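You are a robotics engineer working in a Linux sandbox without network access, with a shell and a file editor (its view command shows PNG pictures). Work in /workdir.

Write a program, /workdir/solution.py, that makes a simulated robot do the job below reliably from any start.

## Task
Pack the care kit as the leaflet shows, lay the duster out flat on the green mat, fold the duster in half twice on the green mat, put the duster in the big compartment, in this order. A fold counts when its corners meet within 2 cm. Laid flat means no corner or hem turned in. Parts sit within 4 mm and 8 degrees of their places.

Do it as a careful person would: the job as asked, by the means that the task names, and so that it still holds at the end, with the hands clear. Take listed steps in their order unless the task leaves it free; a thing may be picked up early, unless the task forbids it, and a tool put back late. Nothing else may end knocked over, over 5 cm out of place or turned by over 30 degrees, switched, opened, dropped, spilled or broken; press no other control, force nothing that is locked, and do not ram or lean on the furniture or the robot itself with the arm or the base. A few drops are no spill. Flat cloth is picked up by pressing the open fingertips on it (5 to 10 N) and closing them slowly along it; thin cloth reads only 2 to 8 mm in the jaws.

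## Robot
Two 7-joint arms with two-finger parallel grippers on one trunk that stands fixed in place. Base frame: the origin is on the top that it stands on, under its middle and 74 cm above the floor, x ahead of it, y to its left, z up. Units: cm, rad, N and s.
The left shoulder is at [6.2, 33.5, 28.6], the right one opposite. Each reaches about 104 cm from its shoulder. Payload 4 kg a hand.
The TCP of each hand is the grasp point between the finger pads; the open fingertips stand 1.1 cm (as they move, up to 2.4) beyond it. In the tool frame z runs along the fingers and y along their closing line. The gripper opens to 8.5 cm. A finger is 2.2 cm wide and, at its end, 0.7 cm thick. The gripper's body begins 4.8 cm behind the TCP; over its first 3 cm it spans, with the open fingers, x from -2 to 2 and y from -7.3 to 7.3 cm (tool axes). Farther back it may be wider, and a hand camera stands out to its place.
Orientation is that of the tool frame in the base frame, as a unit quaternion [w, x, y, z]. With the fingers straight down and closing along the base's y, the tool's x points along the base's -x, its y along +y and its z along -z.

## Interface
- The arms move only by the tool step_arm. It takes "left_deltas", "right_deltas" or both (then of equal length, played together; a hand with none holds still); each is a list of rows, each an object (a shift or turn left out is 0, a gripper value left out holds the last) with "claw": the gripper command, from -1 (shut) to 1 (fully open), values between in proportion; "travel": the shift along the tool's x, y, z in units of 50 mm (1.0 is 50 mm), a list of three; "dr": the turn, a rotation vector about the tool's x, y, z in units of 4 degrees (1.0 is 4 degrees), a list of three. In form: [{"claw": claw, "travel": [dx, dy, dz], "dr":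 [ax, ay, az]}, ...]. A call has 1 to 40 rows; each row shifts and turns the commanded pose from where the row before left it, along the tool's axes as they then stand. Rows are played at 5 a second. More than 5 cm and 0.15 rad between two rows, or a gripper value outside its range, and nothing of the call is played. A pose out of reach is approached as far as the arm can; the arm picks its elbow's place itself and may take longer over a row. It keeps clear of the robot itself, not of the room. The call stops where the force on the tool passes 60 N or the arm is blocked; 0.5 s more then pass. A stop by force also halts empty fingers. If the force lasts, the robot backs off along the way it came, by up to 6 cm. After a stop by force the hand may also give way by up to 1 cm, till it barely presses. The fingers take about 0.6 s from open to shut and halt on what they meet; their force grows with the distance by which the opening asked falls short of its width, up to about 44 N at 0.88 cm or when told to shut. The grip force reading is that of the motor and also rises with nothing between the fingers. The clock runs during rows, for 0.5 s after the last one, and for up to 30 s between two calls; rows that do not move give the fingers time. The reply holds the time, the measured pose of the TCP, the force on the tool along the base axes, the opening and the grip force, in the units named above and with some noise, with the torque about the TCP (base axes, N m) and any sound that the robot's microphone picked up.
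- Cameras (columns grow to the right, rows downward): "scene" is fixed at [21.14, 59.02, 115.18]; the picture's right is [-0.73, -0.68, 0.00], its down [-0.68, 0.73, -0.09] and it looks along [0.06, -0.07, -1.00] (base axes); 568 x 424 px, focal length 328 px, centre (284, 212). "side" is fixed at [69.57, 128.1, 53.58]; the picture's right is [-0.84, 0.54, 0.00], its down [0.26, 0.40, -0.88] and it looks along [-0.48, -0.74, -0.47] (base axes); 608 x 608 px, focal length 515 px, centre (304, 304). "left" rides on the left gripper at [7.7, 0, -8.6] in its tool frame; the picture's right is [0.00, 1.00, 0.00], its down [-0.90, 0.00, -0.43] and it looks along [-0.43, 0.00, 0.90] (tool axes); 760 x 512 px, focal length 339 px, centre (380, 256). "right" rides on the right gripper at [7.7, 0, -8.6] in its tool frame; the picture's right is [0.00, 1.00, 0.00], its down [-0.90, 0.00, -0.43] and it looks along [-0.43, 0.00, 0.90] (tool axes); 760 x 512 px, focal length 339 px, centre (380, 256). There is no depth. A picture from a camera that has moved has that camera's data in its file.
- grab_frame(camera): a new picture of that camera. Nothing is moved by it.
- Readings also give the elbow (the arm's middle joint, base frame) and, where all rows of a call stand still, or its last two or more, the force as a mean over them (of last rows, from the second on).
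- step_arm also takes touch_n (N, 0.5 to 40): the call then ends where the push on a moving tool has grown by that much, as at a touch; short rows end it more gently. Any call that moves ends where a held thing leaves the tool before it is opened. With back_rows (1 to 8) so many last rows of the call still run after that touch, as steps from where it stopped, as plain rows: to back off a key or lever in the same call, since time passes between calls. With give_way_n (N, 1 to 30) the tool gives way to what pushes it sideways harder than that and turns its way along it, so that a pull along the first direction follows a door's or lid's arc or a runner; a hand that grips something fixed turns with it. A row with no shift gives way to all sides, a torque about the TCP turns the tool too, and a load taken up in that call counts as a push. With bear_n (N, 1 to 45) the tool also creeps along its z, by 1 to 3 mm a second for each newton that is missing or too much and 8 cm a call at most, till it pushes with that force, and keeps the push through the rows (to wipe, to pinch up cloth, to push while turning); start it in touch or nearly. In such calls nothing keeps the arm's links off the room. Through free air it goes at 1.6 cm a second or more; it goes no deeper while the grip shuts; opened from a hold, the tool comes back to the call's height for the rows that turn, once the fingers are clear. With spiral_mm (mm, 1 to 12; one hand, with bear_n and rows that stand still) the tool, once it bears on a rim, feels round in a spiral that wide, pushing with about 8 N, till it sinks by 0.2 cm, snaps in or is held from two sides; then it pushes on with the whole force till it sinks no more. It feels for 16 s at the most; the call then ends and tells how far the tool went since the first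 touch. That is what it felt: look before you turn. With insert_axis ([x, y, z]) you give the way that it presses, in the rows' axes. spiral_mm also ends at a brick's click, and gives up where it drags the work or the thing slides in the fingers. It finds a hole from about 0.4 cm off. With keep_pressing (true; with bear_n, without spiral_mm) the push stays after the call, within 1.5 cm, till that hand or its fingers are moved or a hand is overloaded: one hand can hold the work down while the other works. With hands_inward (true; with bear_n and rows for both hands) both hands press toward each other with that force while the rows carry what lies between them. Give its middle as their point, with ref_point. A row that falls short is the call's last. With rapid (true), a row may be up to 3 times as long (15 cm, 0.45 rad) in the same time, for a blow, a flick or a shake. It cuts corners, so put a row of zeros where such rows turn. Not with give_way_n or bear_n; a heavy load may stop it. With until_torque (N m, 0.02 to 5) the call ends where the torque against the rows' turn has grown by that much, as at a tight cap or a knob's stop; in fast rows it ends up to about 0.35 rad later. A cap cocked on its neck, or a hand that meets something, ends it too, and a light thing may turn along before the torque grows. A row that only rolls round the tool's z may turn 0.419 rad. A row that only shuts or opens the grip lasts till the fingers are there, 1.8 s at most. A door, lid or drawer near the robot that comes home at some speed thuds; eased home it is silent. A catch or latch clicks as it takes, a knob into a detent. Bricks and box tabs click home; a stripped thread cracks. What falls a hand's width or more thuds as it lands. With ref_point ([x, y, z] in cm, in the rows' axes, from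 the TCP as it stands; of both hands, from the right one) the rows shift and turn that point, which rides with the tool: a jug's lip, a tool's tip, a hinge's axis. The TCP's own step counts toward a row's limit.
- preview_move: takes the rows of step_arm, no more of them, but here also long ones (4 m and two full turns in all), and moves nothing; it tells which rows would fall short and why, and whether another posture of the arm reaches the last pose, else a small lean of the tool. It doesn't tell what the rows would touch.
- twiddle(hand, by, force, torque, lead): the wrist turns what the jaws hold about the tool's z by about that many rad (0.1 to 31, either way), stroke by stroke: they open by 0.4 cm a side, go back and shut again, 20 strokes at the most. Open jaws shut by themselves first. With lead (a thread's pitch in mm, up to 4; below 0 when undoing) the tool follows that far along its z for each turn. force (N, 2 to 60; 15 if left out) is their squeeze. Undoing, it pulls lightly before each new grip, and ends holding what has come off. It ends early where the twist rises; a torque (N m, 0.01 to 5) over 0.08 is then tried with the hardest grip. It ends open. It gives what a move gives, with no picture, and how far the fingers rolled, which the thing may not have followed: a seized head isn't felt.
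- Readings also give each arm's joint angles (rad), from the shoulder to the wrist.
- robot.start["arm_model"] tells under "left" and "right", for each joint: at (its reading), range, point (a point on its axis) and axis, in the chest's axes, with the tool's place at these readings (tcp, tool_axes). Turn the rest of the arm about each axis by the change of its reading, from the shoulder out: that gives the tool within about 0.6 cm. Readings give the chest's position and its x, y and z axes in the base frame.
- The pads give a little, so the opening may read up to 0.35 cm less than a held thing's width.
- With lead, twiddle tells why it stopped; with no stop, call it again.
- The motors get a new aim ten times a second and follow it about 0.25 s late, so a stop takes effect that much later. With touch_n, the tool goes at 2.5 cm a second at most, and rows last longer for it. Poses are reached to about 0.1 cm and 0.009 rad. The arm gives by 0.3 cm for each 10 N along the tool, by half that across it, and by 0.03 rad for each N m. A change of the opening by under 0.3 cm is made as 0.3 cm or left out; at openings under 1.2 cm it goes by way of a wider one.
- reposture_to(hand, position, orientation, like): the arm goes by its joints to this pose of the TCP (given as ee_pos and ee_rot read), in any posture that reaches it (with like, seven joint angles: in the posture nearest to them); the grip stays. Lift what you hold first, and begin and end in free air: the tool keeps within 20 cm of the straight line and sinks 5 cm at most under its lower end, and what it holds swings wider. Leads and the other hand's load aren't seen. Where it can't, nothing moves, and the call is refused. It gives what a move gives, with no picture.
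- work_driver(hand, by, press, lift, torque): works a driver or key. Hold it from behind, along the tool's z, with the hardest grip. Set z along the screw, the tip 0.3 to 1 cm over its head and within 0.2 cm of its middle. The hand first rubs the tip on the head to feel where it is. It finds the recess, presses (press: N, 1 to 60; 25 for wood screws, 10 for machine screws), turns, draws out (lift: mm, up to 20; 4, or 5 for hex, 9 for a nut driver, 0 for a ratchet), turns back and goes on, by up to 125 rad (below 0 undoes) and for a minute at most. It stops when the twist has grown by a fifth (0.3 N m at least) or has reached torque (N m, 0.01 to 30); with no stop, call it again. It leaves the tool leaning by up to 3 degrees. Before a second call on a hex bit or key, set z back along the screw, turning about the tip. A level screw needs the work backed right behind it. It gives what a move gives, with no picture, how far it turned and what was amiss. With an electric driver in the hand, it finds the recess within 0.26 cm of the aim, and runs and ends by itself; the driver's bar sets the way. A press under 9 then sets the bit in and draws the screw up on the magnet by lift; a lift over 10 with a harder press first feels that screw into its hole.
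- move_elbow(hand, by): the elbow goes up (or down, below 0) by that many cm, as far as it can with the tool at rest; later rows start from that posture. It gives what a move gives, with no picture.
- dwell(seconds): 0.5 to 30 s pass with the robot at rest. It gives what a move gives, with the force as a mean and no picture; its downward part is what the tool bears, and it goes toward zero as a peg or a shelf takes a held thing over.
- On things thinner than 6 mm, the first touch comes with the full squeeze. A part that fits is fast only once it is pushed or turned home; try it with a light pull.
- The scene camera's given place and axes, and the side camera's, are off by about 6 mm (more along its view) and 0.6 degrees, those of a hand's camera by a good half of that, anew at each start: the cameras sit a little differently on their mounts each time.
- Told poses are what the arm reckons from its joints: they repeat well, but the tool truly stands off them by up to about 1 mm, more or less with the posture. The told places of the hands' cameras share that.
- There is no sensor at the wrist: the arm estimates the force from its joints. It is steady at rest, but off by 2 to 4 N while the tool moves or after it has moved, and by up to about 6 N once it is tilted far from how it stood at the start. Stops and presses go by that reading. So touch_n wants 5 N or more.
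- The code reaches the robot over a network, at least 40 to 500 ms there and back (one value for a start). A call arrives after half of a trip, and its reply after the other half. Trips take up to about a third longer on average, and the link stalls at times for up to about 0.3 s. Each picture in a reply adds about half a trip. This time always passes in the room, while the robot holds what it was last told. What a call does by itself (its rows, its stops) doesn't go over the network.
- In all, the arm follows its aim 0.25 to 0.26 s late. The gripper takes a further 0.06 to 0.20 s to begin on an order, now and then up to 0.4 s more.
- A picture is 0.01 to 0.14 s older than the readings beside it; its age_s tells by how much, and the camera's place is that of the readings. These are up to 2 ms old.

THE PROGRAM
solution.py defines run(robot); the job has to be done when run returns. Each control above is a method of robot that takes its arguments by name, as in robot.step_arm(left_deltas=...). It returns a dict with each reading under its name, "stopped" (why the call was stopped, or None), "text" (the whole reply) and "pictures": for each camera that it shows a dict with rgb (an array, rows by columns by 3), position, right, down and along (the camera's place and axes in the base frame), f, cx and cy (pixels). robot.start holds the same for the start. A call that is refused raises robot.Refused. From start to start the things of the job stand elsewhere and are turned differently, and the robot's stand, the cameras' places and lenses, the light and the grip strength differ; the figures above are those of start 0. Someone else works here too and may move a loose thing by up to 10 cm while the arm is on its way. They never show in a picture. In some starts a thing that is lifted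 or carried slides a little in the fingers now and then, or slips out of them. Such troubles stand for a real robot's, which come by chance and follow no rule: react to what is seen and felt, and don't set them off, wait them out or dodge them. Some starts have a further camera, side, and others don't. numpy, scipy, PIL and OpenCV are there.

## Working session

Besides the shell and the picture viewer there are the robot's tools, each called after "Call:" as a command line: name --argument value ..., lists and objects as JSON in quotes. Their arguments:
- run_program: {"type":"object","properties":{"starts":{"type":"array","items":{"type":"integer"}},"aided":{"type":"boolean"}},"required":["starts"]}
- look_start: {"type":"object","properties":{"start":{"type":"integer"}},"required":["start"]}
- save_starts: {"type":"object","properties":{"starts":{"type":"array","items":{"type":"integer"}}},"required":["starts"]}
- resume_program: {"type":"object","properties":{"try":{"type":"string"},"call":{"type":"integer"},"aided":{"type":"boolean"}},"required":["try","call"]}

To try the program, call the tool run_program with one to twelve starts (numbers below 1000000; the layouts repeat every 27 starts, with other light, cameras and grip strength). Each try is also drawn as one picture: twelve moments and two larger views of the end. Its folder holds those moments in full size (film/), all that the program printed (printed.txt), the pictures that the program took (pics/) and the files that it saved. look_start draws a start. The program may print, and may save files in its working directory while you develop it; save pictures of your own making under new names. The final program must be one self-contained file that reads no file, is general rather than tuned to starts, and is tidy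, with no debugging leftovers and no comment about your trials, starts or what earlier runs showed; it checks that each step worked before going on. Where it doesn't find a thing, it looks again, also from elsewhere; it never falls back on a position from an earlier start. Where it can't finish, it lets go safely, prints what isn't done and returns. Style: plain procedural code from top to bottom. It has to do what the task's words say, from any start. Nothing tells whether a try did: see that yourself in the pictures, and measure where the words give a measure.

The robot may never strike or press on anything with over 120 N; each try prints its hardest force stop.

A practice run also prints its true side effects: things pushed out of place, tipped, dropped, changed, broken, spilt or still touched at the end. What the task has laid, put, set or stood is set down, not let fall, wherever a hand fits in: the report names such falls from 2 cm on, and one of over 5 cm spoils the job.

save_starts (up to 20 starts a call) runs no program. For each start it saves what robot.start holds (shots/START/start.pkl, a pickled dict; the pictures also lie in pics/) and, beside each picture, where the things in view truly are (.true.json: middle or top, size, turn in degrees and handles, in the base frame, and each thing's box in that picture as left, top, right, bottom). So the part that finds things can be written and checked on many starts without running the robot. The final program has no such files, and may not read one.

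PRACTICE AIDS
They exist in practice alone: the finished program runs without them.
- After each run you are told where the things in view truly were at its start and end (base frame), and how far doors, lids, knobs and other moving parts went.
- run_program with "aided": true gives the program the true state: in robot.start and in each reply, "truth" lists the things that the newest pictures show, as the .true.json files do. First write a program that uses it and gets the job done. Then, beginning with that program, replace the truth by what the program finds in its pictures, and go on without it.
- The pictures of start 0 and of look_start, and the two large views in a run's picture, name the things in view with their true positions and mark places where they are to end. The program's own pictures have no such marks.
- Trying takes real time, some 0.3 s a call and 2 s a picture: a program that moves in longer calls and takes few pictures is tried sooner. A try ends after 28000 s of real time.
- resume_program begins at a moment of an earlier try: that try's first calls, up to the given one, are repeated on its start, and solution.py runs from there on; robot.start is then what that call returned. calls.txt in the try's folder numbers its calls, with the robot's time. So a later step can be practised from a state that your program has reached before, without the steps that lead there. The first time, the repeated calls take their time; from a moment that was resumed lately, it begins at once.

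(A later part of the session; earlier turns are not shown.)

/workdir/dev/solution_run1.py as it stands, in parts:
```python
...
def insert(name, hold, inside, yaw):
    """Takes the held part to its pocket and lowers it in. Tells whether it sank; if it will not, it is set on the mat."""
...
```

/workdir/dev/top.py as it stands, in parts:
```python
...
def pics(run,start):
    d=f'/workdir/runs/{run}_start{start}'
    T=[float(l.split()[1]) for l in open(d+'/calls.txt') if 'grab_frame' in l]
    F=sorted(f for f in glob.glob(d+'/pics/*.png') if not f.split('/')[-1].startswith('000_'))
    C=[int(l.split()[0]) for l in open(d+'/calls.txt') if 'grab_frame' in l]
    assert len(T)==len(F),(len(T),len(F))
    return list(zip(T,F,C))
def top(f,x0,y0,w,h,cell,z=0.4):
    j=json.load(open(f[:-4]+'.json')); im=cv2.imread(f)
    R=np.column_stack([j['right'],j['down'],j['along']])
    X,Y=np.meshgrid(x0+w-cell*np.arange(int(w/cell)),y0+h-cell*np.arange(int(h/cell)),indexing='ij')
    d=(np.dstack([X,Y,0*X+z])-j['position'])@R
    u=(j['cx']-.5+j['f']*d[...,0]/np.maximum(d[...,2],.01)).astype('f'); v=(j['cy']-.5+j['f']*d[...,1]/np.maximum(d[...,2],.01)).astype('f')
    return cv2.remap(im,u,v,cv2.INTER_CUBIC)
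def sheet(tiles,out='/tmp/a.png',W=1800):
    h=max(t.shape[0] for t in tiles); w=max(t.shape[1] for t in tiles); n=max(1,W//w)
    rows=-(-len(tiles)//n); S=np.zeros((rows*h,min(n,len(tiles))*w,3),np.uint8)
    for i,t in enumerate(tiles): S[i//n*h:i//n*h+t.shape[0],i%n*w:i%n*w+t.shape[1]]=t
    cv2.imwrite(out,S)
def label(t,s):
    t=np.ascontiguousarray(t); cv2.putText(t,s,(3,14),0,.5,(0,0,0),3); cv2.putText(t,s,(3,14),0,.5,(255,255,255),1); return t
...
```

```bash
cd /workdir; echo ------; cat dev/e19.py | cut -c1-260; echo -----; cat dev/common.py | cut -c1-240; cat dev/full.py; cat dev/vars35.py; grep -l "iron" runs/*/solution.py | tr '\n' ' '
```

```text
------
VARS=[dict(l0=0.06,l1=0.05,D=6,g=7),dict(l0=0.35,l1=0.03,D=6,g=7)]
def iron(corners,ways,v):
    paths={}; gaps=np.r_[0,0,np.linspace(0,v["g"],8),v["g"],v["g"]]; leans=np.interp(gaps,[0,3.5,v["g"]],[v["l0"],v["l0"],v["l1"]])
    for h in corners:
        way=ways[h]; point=corners[h]+v["D"]*way
        p=min([low_pose(h,point,MAT_Z+0.2,yaw,raised(S["aim"][other(h)],99),0.15) for yaw in wrap(bearing(way)-np.pi/2,np.pi)+np.arange(-2,2)*np.pi],key=lambda a:a[0])[1]
        tips=tips_of(p); closing=heading(p[3]+np.pi/2); sg=np.sign(closing@way); paths[h]=[]
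        for g,l in zip(gaps,leans):
            q=p.copy(); q[4:]-=l*sg*closing; R=axes(q); q[:3]=tips-fingertips(g)*R[:,2]-g/2*R[:,1]*np.sign(R[:2,1]@way); q[2]+=0.7*np.sin(l); paths[h].append(q)
    for h in sorted(paths): fly(raised(paths[h][0],10),h,gap=0)
    raise_elbows()
    move({h:[raised(p[0],2.5),raised(p[0],1),raised(p[0],0.2)] for h,p in paths.items()})
    move(paths,gap=gaps,bear_n=4); log("span",{h:(force(h),measured(h)-S["aim"][h]) for h in paths}); dus("ironed")
    for h in paths: picture(h)
    glide({h:[raised(S["aim"][h],9)] for h in paths},step=3); dus("lifted")
def run(robot):
    v=bench(robot,"031_start37"); C=true_box()[0]
    ring=look_at_duster(0.4,False); C=box_of(ring); show("before",ring); has_shape(ring,(SIDE,SIDE),1,1,1); m=C.mean(0)
    iron({"right":C[0],"left":C[3]},{"right":unit(m-C[0]),"left":unit(m-C[3])},v)
    ring=look_at_duster(0.4,False); show("flat",ring); has_shape(ring,(SIDE,SIDE),1,1,1); dus("end")
-----

import time
T0=time.time(); TR={}
def fmt(a):
    if isinstance(a,dict): return "{"+", ".join(f"{k}: {fmt(v)}" for k,v in a.items())+"}"
    if isinstance(a,(list,tuple,np.ndarray)): return "["+" ".join(fmt(v) for v in a)+"]"
    if isinstance(a,(float,np.floating)): return f"{a:.2f}"
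    return str(a)
def log(*a):
    with open("log.txt","a") as f: f.write(f"[{S.get('calls',0)} t{S['reply'].get('clock',0):.0f} r{time.time()-T0:.0f}] "+" ".join(fmt(x) for x in a)+"\n")
def truth(name):
    return TR.get(name)
def dus(tag=""):
    d=truth("duster")
    if d: log("DUSTER",tag, d["own_corners"], d["lies_open"], "top", d["top_z"])
    return d
class Counted:
    def __init__(s,r): s.r=r; s.start=r.start; s.Refused=r.Refused; TR.update({t['name']:t for t in r.start.get('truth',[])})
    def __getattr__(s,n):
        f=getattr(s.r,n)
        def g(*a,**k):
            S["calls"]=S.get("calls",0)+1
            r=f(*a,**k)
            for t in r.get("truth",[]): TR[t["name"]]=t
            return r
        return g
def snap(cam):
    return S["robot"].grab_frame(camera=cam)["pictures"][cam]
def show(name,ring,tips=(),chosen=None):
    import pickle
    S["nshow"]=S.get("nshow",0)+1; log("ROUND",S["nshow"],name)
    corner=np.array([0,S["mat"][1]-46]); c=0.2
    a,b=[from_above(v,v["img"],corner,(48,68),0.4,c) for v in S["last views"]]
    im=np.clip(np.nan_to_num(np.where(np.isnan(a),b,a),nan=.3)*190,0,255).astype(np.uint8)[:,:,::-1].copy()
    f=lambda p:tuple(int(round(x)) for x in ((np.array(p[:2])-corner)/c)[::-1])
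    d=truth("duster")
    if ring is not None: cv2.polylines(im,[np.int32([f(p) for p in ring])],True,(255,255,255),1)
    if d:
        for i,p in enumerate(d["own_corners"]): cv2.putText(im,str(i),(f(p)[0]-4,f(p)[1]+4),0,0.4,(255,0,0),2)
    for t in tips: cv2.line(im,f(t["at"]),f(t["at"]-2*t["way"]),(0,0,0),1)
    for h,t in (chosen or {}).items(): cv2.circle(im,f(t["at"]),8,(0,0,255) if h=="right" else (255,255,0),2)
    if name in HANDS and "spot" in S: q=S["spot"]; w=heading(q[3]+np.pi/2)*1.8; cv2.line(im,f(tips_of(q)[:2]-w),f(tips_of(q)[:2]+w),(0,255,0),2)
    cv2.putText(im,f"{S['nshow']} {name} {d and d['lies_open']}",(3,235),0,0.45,(255,255,255),1)
    cv2.imwrite(f"v{S['nshow']:02d}.png",im)
    with open("states.pkl","ab") as fh: pickle.dump(dict(n=S["nshow"],name=name,ring=ring,truth=d,chosen=chosen,k=S.get("nkeep"),left_at=S.get("creased"),call=S.get("calls")),fh)
def layout(robot):
    xs=[(1.6,77.1),(-5.5,83.9),(-3.2,95.6),(2.7,84.4),(12.6,87.4),(5.5,88.9),(30.4,88.5),(3.8,83.5),(13.5,88.6),(-13.5,83.5),(39.5,96.8),(9.3,88.3),(-8.9,90.9),(27.9,90.8),(12.9,91.8),(14.9,93.3),(21.3,96.2),(-9.0,88.7),(22.6,87.5),(16.6,86
    return int(np.argmin(np.linalg.norm(np.array(xs)-truth("cleaner bottle")["centre"][:2],axis=1)))
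def remarks():
    return " | ".join(t for t in S["reply"]["text"].split("\n") if t.split(":")[0] not in S["robot"].start and "joints allow" not in t)[:400]
def off_truth(name,place):
    t=truth(name)
    if t is None or place is None: return None
    return middle_of(name,place)-t["centre"], round(wrap(np.degrees(bearing(place[:,0]))-t["yaw"],90),1) if PARTS[name]["ways"] else "", "tilt %d/%s"%(np.degrees(np.arccos(min(1,place[2,2]))),t.get("tilt"))
def keep(shot,hand):
    import pickle,inspect
    S["nkeep"]=S.get("nkeep",0)+1
    d={k:v for k,v in shot.items() if k!="rgb"}
    d.update(png=cv2.imencode(".png",shot["rgb"])[1],hand=hand,tool=tool_place(measured(hand)),gap=opening(hand),truth=dict(TR),mount=dict(S["mount"]),white=dict(S["white"]),case=S.get("case"),parts=dict(S.get("parts",{})),by=[f.function fo
    pickle.dump(d,open(f"k{S['nkeep']:03d}.pkl","wb"))
def trace(x):
    import pickle
    with open("trace.pkl","ab") as f: pickle.dump((S.get("calls"),x),f)
def true_corners(): return np.array(truth("duster")["own_corners"])
def rel(tag):
    if truth("duster"): c=true_corners(); log("HOLD",tag,{h:(opening(h),np.sort(np.linalg.norm(c-tips_of(measured(h)),axis=1))[:2]) for h in HANDS})
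def seen(ring,folds,taken):
    d=truth("duster")
    if d:
        c=true_corners(); log("SEEN",folds,int(taken),"open",d["lies_open"],"top",d["top_z"],"dist",distance.pdist(c[:,:2]),"z",c[:,2],"mid",c.mean(0)[:2]-S["mat"],c)
    if S["reply"]["clock"]>S.get("limit",1e9): show("end",ring); raise Unfinished("dev limit")
LIMIT=1300
v_run="081_start109"; v_order=[0,1,2,3]
v_corners=[[13.01,27.88],[27.94,27.99],[27.26,42.95],[12.58,41.98]]
runs/036_start37/solution.py runs/037_start37/solution.py 
```

```bash
cd /workdir && for r in 036 037; do ls runs/${r}_start37 | tr '\n' ' '; echo; grep -v " move " runs/${r}_start37/log.txt | cut -c1-260; done; python3 - <<'E'
import sys; sys.path.insert(0,'/workdir/dev')
from top import *
T=[]
for r in ('036','037'):
    for f in sorted(glob.glob(f'/workdir/runs/{r}_start37/v*.png')): T.append(label(cv2.resize(cv2.imread(f),None,fx=1.3,fy=1.3),r))
sheet(T,'/tmp/b.png')
# close-ups of the open corner at each strip/packet check
tiles=[]
for s in (307,308,310,311,312,314,315,316,317,318,319):
    P=pics('084',s); L=[(float(l.split()[0]),l) for l in open(f'/workdir/runs/084_start{s}/printed.txt') if 'lies' in l]
    for t0,l in L:
        k=min(range(len(P)),key=lambda i:abs(P[i][0]-t0))
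        if 'flat' in l: tiles.append(label(top(P[k-1][1],7,22,42,38,0.14),f'{s} {t0:.0f} flat'))
        elif 'once' in l: tiles.append(label(top(P[k-3][1],15,22,36,24,0.12),f'{s} strip'))
        else: tiles.append(label(top(P[k][1],14,33,14,14,0.06,0.7),f'{s} packet'))
sheet(tiles[:30],'/tmp/a.png',1700); sheet(tiles[30:],'/tmp/c.png',1700)
E
```

```text
calls.txt film film.png k001.pkl k002.pkl k003.pkl k004.pkl k005.pkl k006.pkl log.txt pics printed.txt solution.py states.pkl trace.pkl v01.png v02.png 
[0 t201 r439] VARIANT {l0: 0.06, l1: 0.05, D: 6, g: 7}
[0 t201 r439] DUSTER start [[10.50 27.40 2.80] [12.80 53.20 1.60] [39.50 52.90 0.30] [37.60 24.20 0.10]] 0.97 top 2.80
[5 t211 r455] ROUND 1 before
[5 t211 r455] shape? [29.80 29.80] 0.94 0.99 [-1.45 -0.53 -0.65 -0.28] [1.27 0.54 1.08 1.44]
[9 t227 r486] span {right: [[2.40 -1.90 4.10] [-0.04 0.17 -0.29 -0.00 0.01 0.00]], left: [[2.00 0.30 3.10] [-0.01 -0.04 -0.20 -0.00 0.01 -0.00]]}
[9 t227 r486] DUSTER ironed [[9.60 26.80 2.30] [12.00 53.40 2.20] [39.50 52.90 0.30] [37.60 24.20 0.10]] 0.98 top 2.30
[12 t229 r495] DUSTER lifted [[9.50 26.80 2.40] [11.90 53.40 2.20] [39.50 52.90 0.30] [37.60 24.20 0.10]] 0.98 top 2.40
[13 t230 r496] SHORT {right: [[32.14 -17.91 21.99 -1.57 -0.06 -0.04] [11.14 27.31 11.30 -3.96 -0.30 0.24] [1.41 0.78 0.17 1.43 -0.62 0.89 -1.72]]} None right hand out of reach, approached as far as the arm can: row 1 (row 1: the arm would meet the other arm; s
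[17 t236 r508] ROUND 2 flat
[17 t236 r508] shape? [29.80 29.80] 0.94 0.99 [-1.26 -0.42 -0.60 -0.60] [0.61 0.64 1.10 1.29]
[17 t236 r508] DUSTER end [[9.50 26.80 2.40] [11.90 53.40 2.20] [39.50 52.90 0.30] [37.60 24.20 0.10]] 0.98 top 2.40
calls.txt film film.png k001.pkl k002.pkl k003.pkl k004.pkl k005.pkl k006.pkl log.txt pics printed.txt solution.py states.pkl trace.pkl v01.png v02.png 
[0 t201 r1] VARIANT {l0: 0.35, l1: 0.03, D: 6, g: 7}
[0 t201 r1] DUSTER start [[10.50 27.40 2.80] [12.80 53.20 1.60] [39.50 52.90 0.30] [37.60 24.20 0.10]] 0.97 top 2.80
[5 t210 r13] ROUND 1 before
[5 t210 r13] shape? [29.80 29.80] 0.94 0.99 [-1.39 -0.53 -0.78 -0.24] [1.35 0.59 1.03 1.38]
[9 t224 r42] span {right: [[0.40 -1.00 2.70] [-0.40 -0.15 -0.25 0.00 0.00 0.00]], left: [[-1.20 0.90 3.60] [-0.15 0.08 -0.21 -0.00 0.00 -0.00]]}
[9 t224 r42] DUSTER ironed [[9.50 26.80 2.40] [12.70 53.40 2.20] [39.50 52.90 0.30] [37.60 24.20 0.10]] 0.98 top 2.40
[12 t227 r49] DUSTER lifted [[9.60 26.80 2.50] [12.60 53.40 2.20] [39.50 52.90 0.30] [37.60 24.20 0.10]] 0.98 top 2.50
[15 t241 r69] elbow right [[-0.46 0.85 -1.75 2.00 0.79 1.45 0.04] 235.70 [0.53 0.15 -0.00 2.02 0.00 1.04 1.04]] [0.48 0.15 -0.04 2.02 0.01 1.04 1.04] [-0.35 0.72 0.02] 
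[18 t245 r75] ROUND 2 flat
[18 t245 r75] shape? [29.80 29.80] 0.95 0.98 [-1.32 -0.36 -0.24 -0.46] [0.77 0.57 1.11 1.98]
[18 t245 r75] DUSTER end [[9.60 26.80 2.50] [12.60 53.40 2.20] [39.50 52.90 0.30] [37.60 24.20 0.10]] 0.98 top 2.50
```

View /tmp/b.png

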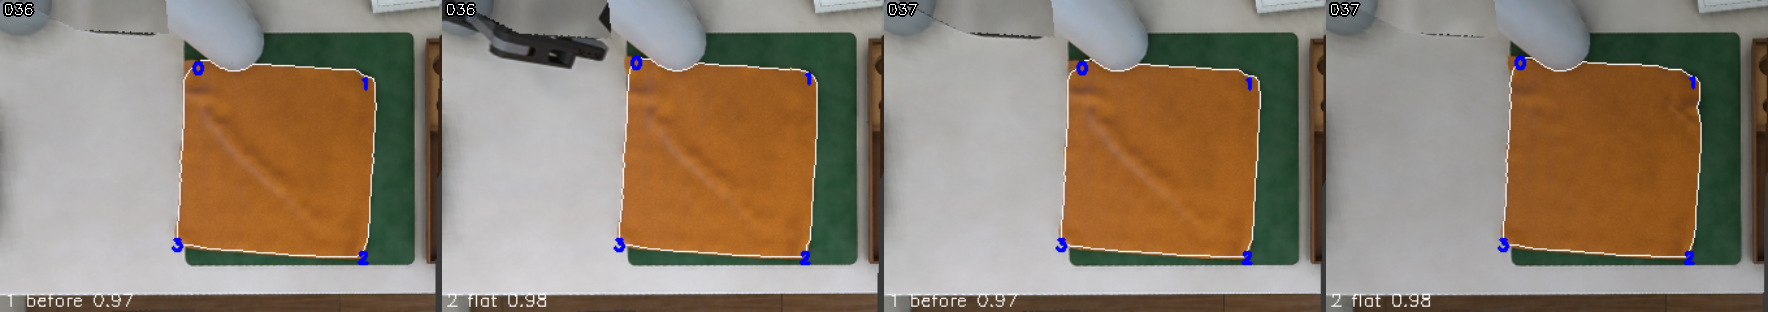

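View /tmp/a.png

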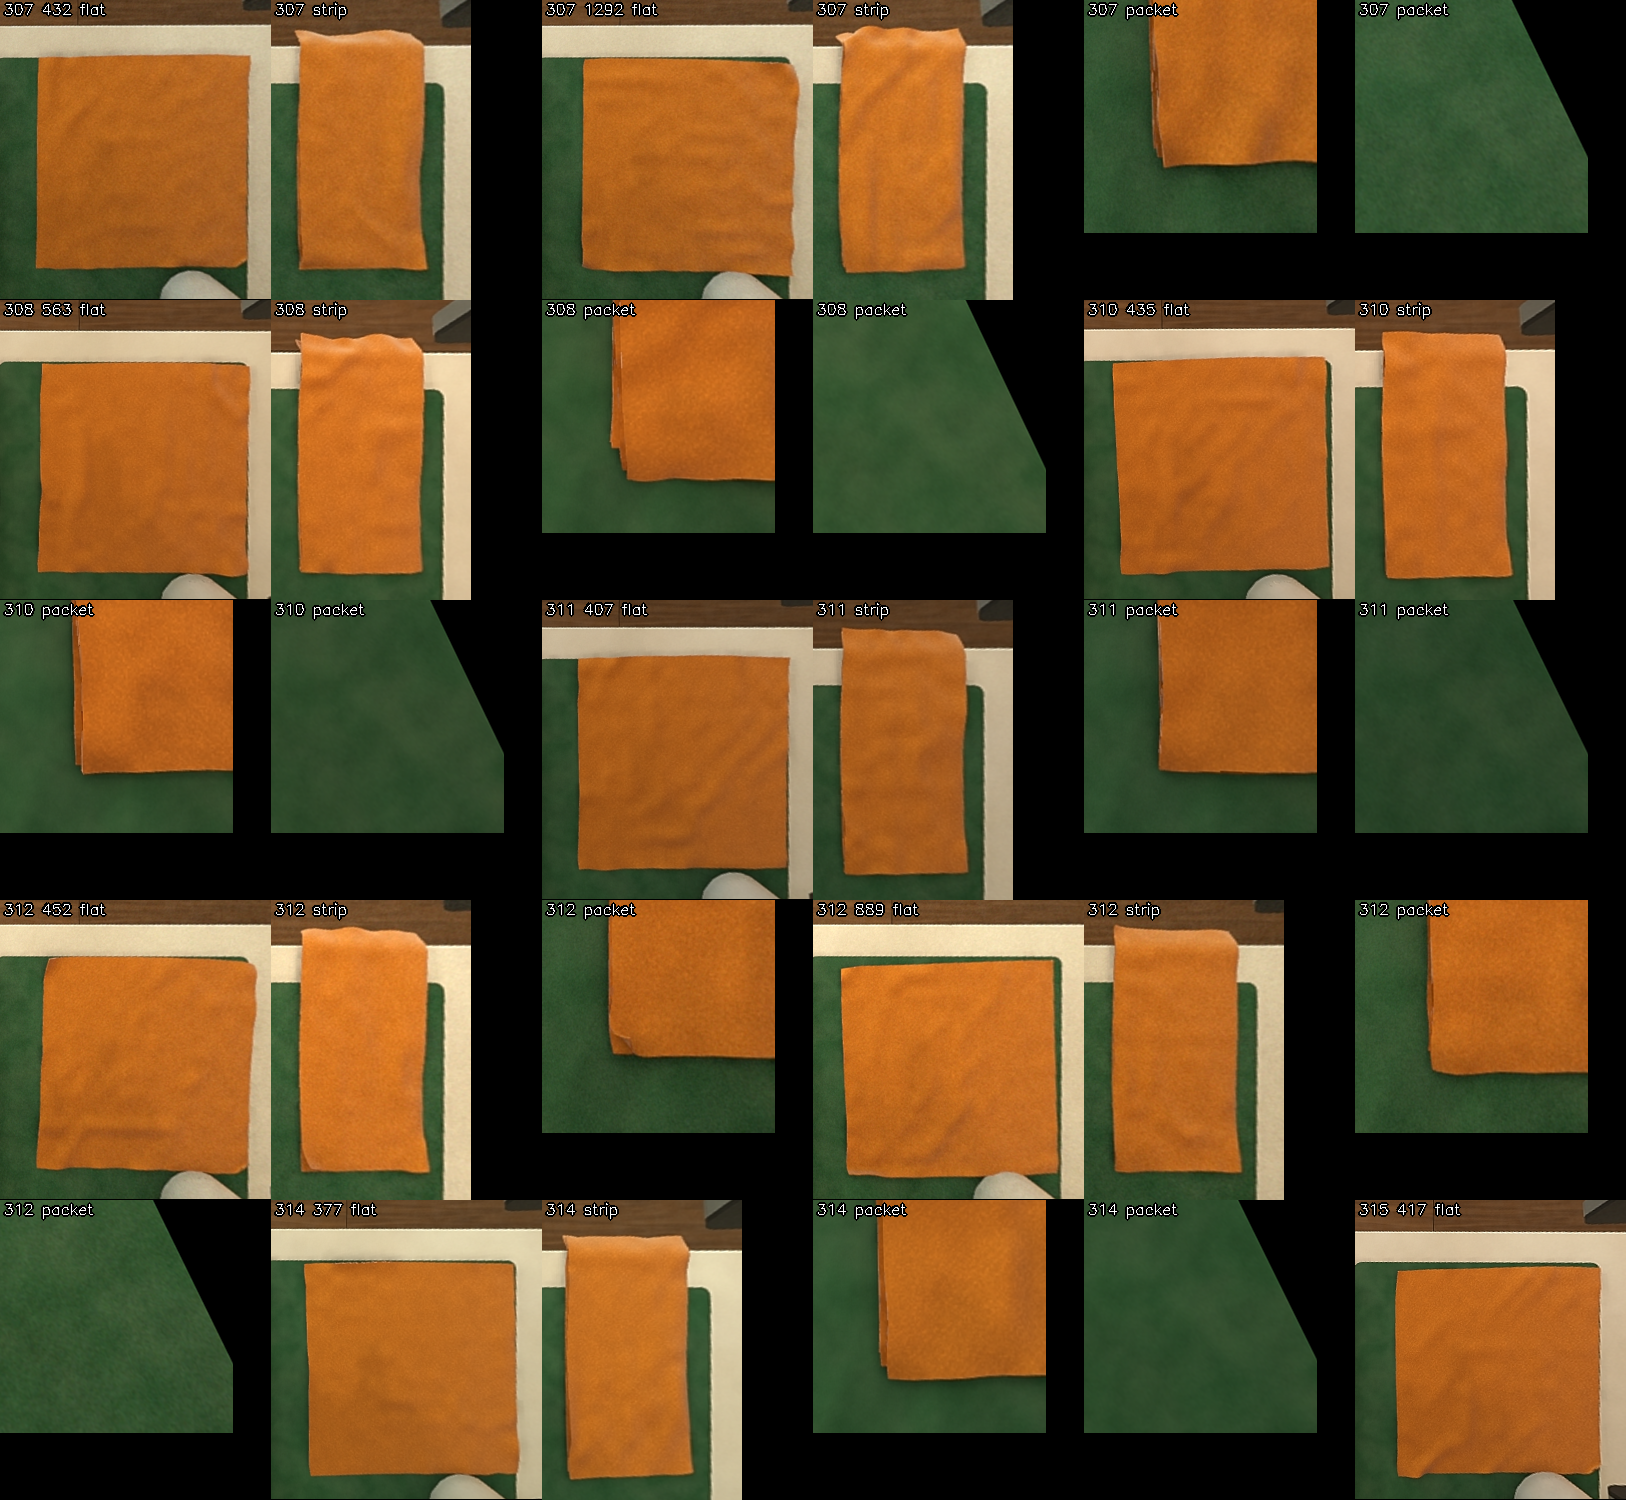

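View /tmp/c.png

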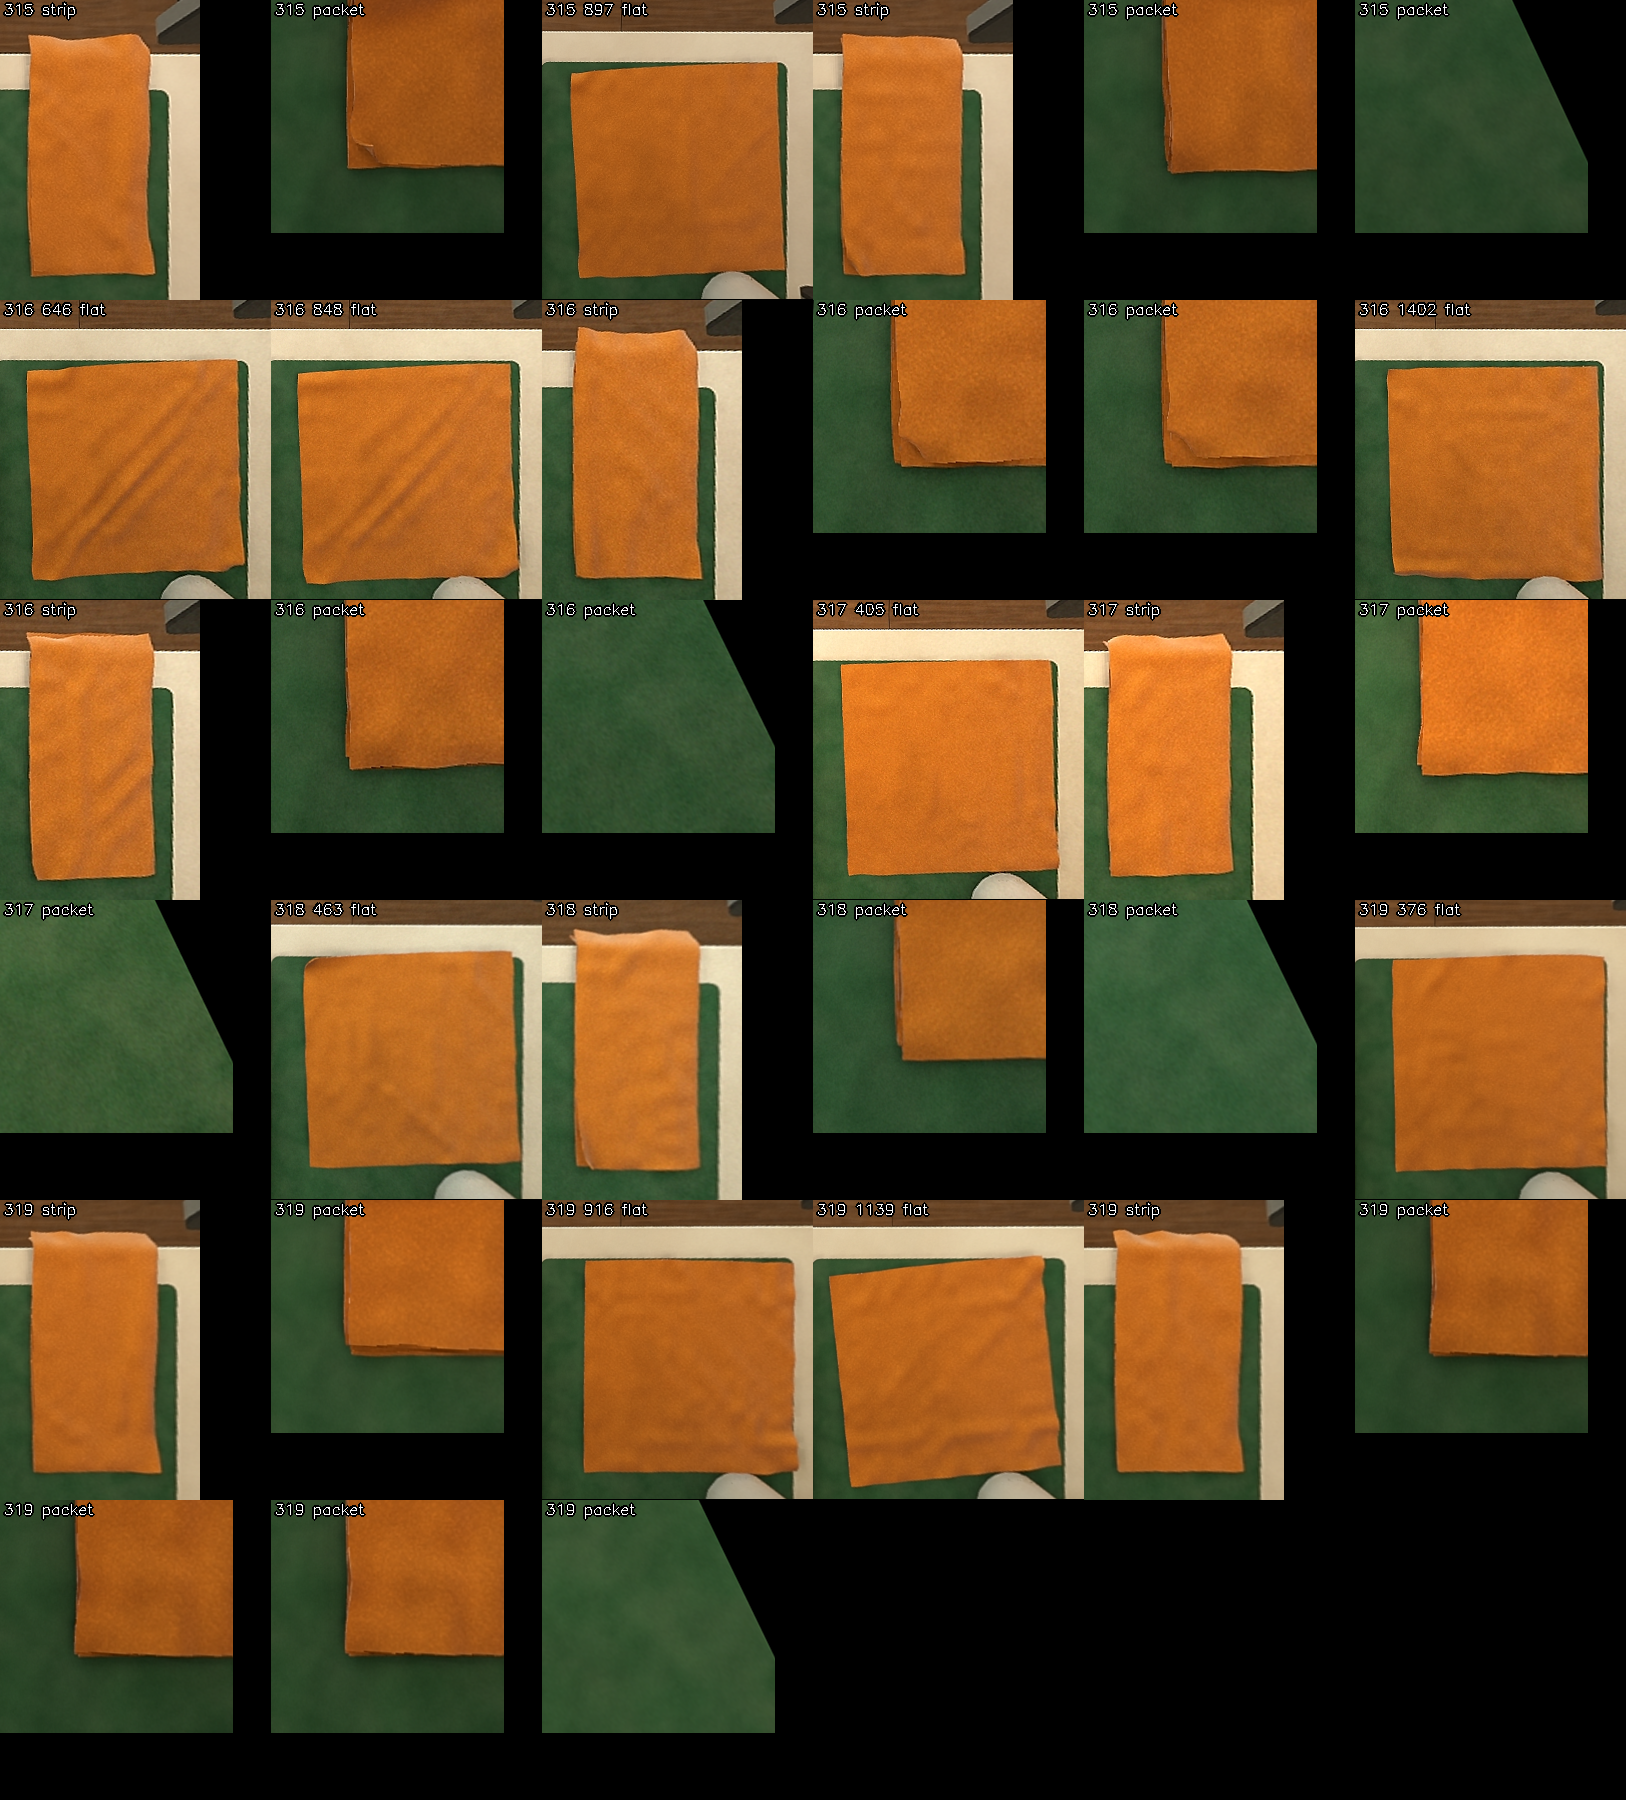

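```bash
cd /workdir && cat > dev/lay2.py <<'E'
import sys; sys.path.insert(0,'/workdir/dev')
from top import *
run=sys.argv[1]; tiles=[]
for s in sys.argv[2:]:
    P=pics(run,s); L=[(float(l.split()[0]),l) for l in open(f'/workdir/runs/{run}_start{s}/printed.txt') if l.strip()]
    for (t0,l),(t1,_) in zip(L,L[1:]):
        if 'Laying' in l:
            Q=[p for p in P if t0+1<p[0]<t1+1]
            if len(Q)<4: continue
            a=top(Q[-4][1],40,15,9,40,0.09,-0.5); b=top(Q[-2][1],8,22,36,40,0.09)
            tiles.append(label(np.vstack([a,b[:90],b[-110:]]),f'{s} {t0:.0f}'))
sheet(tiles[:20],'/tmp/a.png',1800)
if tiles[20:]: sheet(tiles[20:],'/tmp/b.png',1800)
E
python3 dev/lay2.py 084 307 308 310 311 312 314 315 316 317 318 319 313
```

```text
(no output)
```

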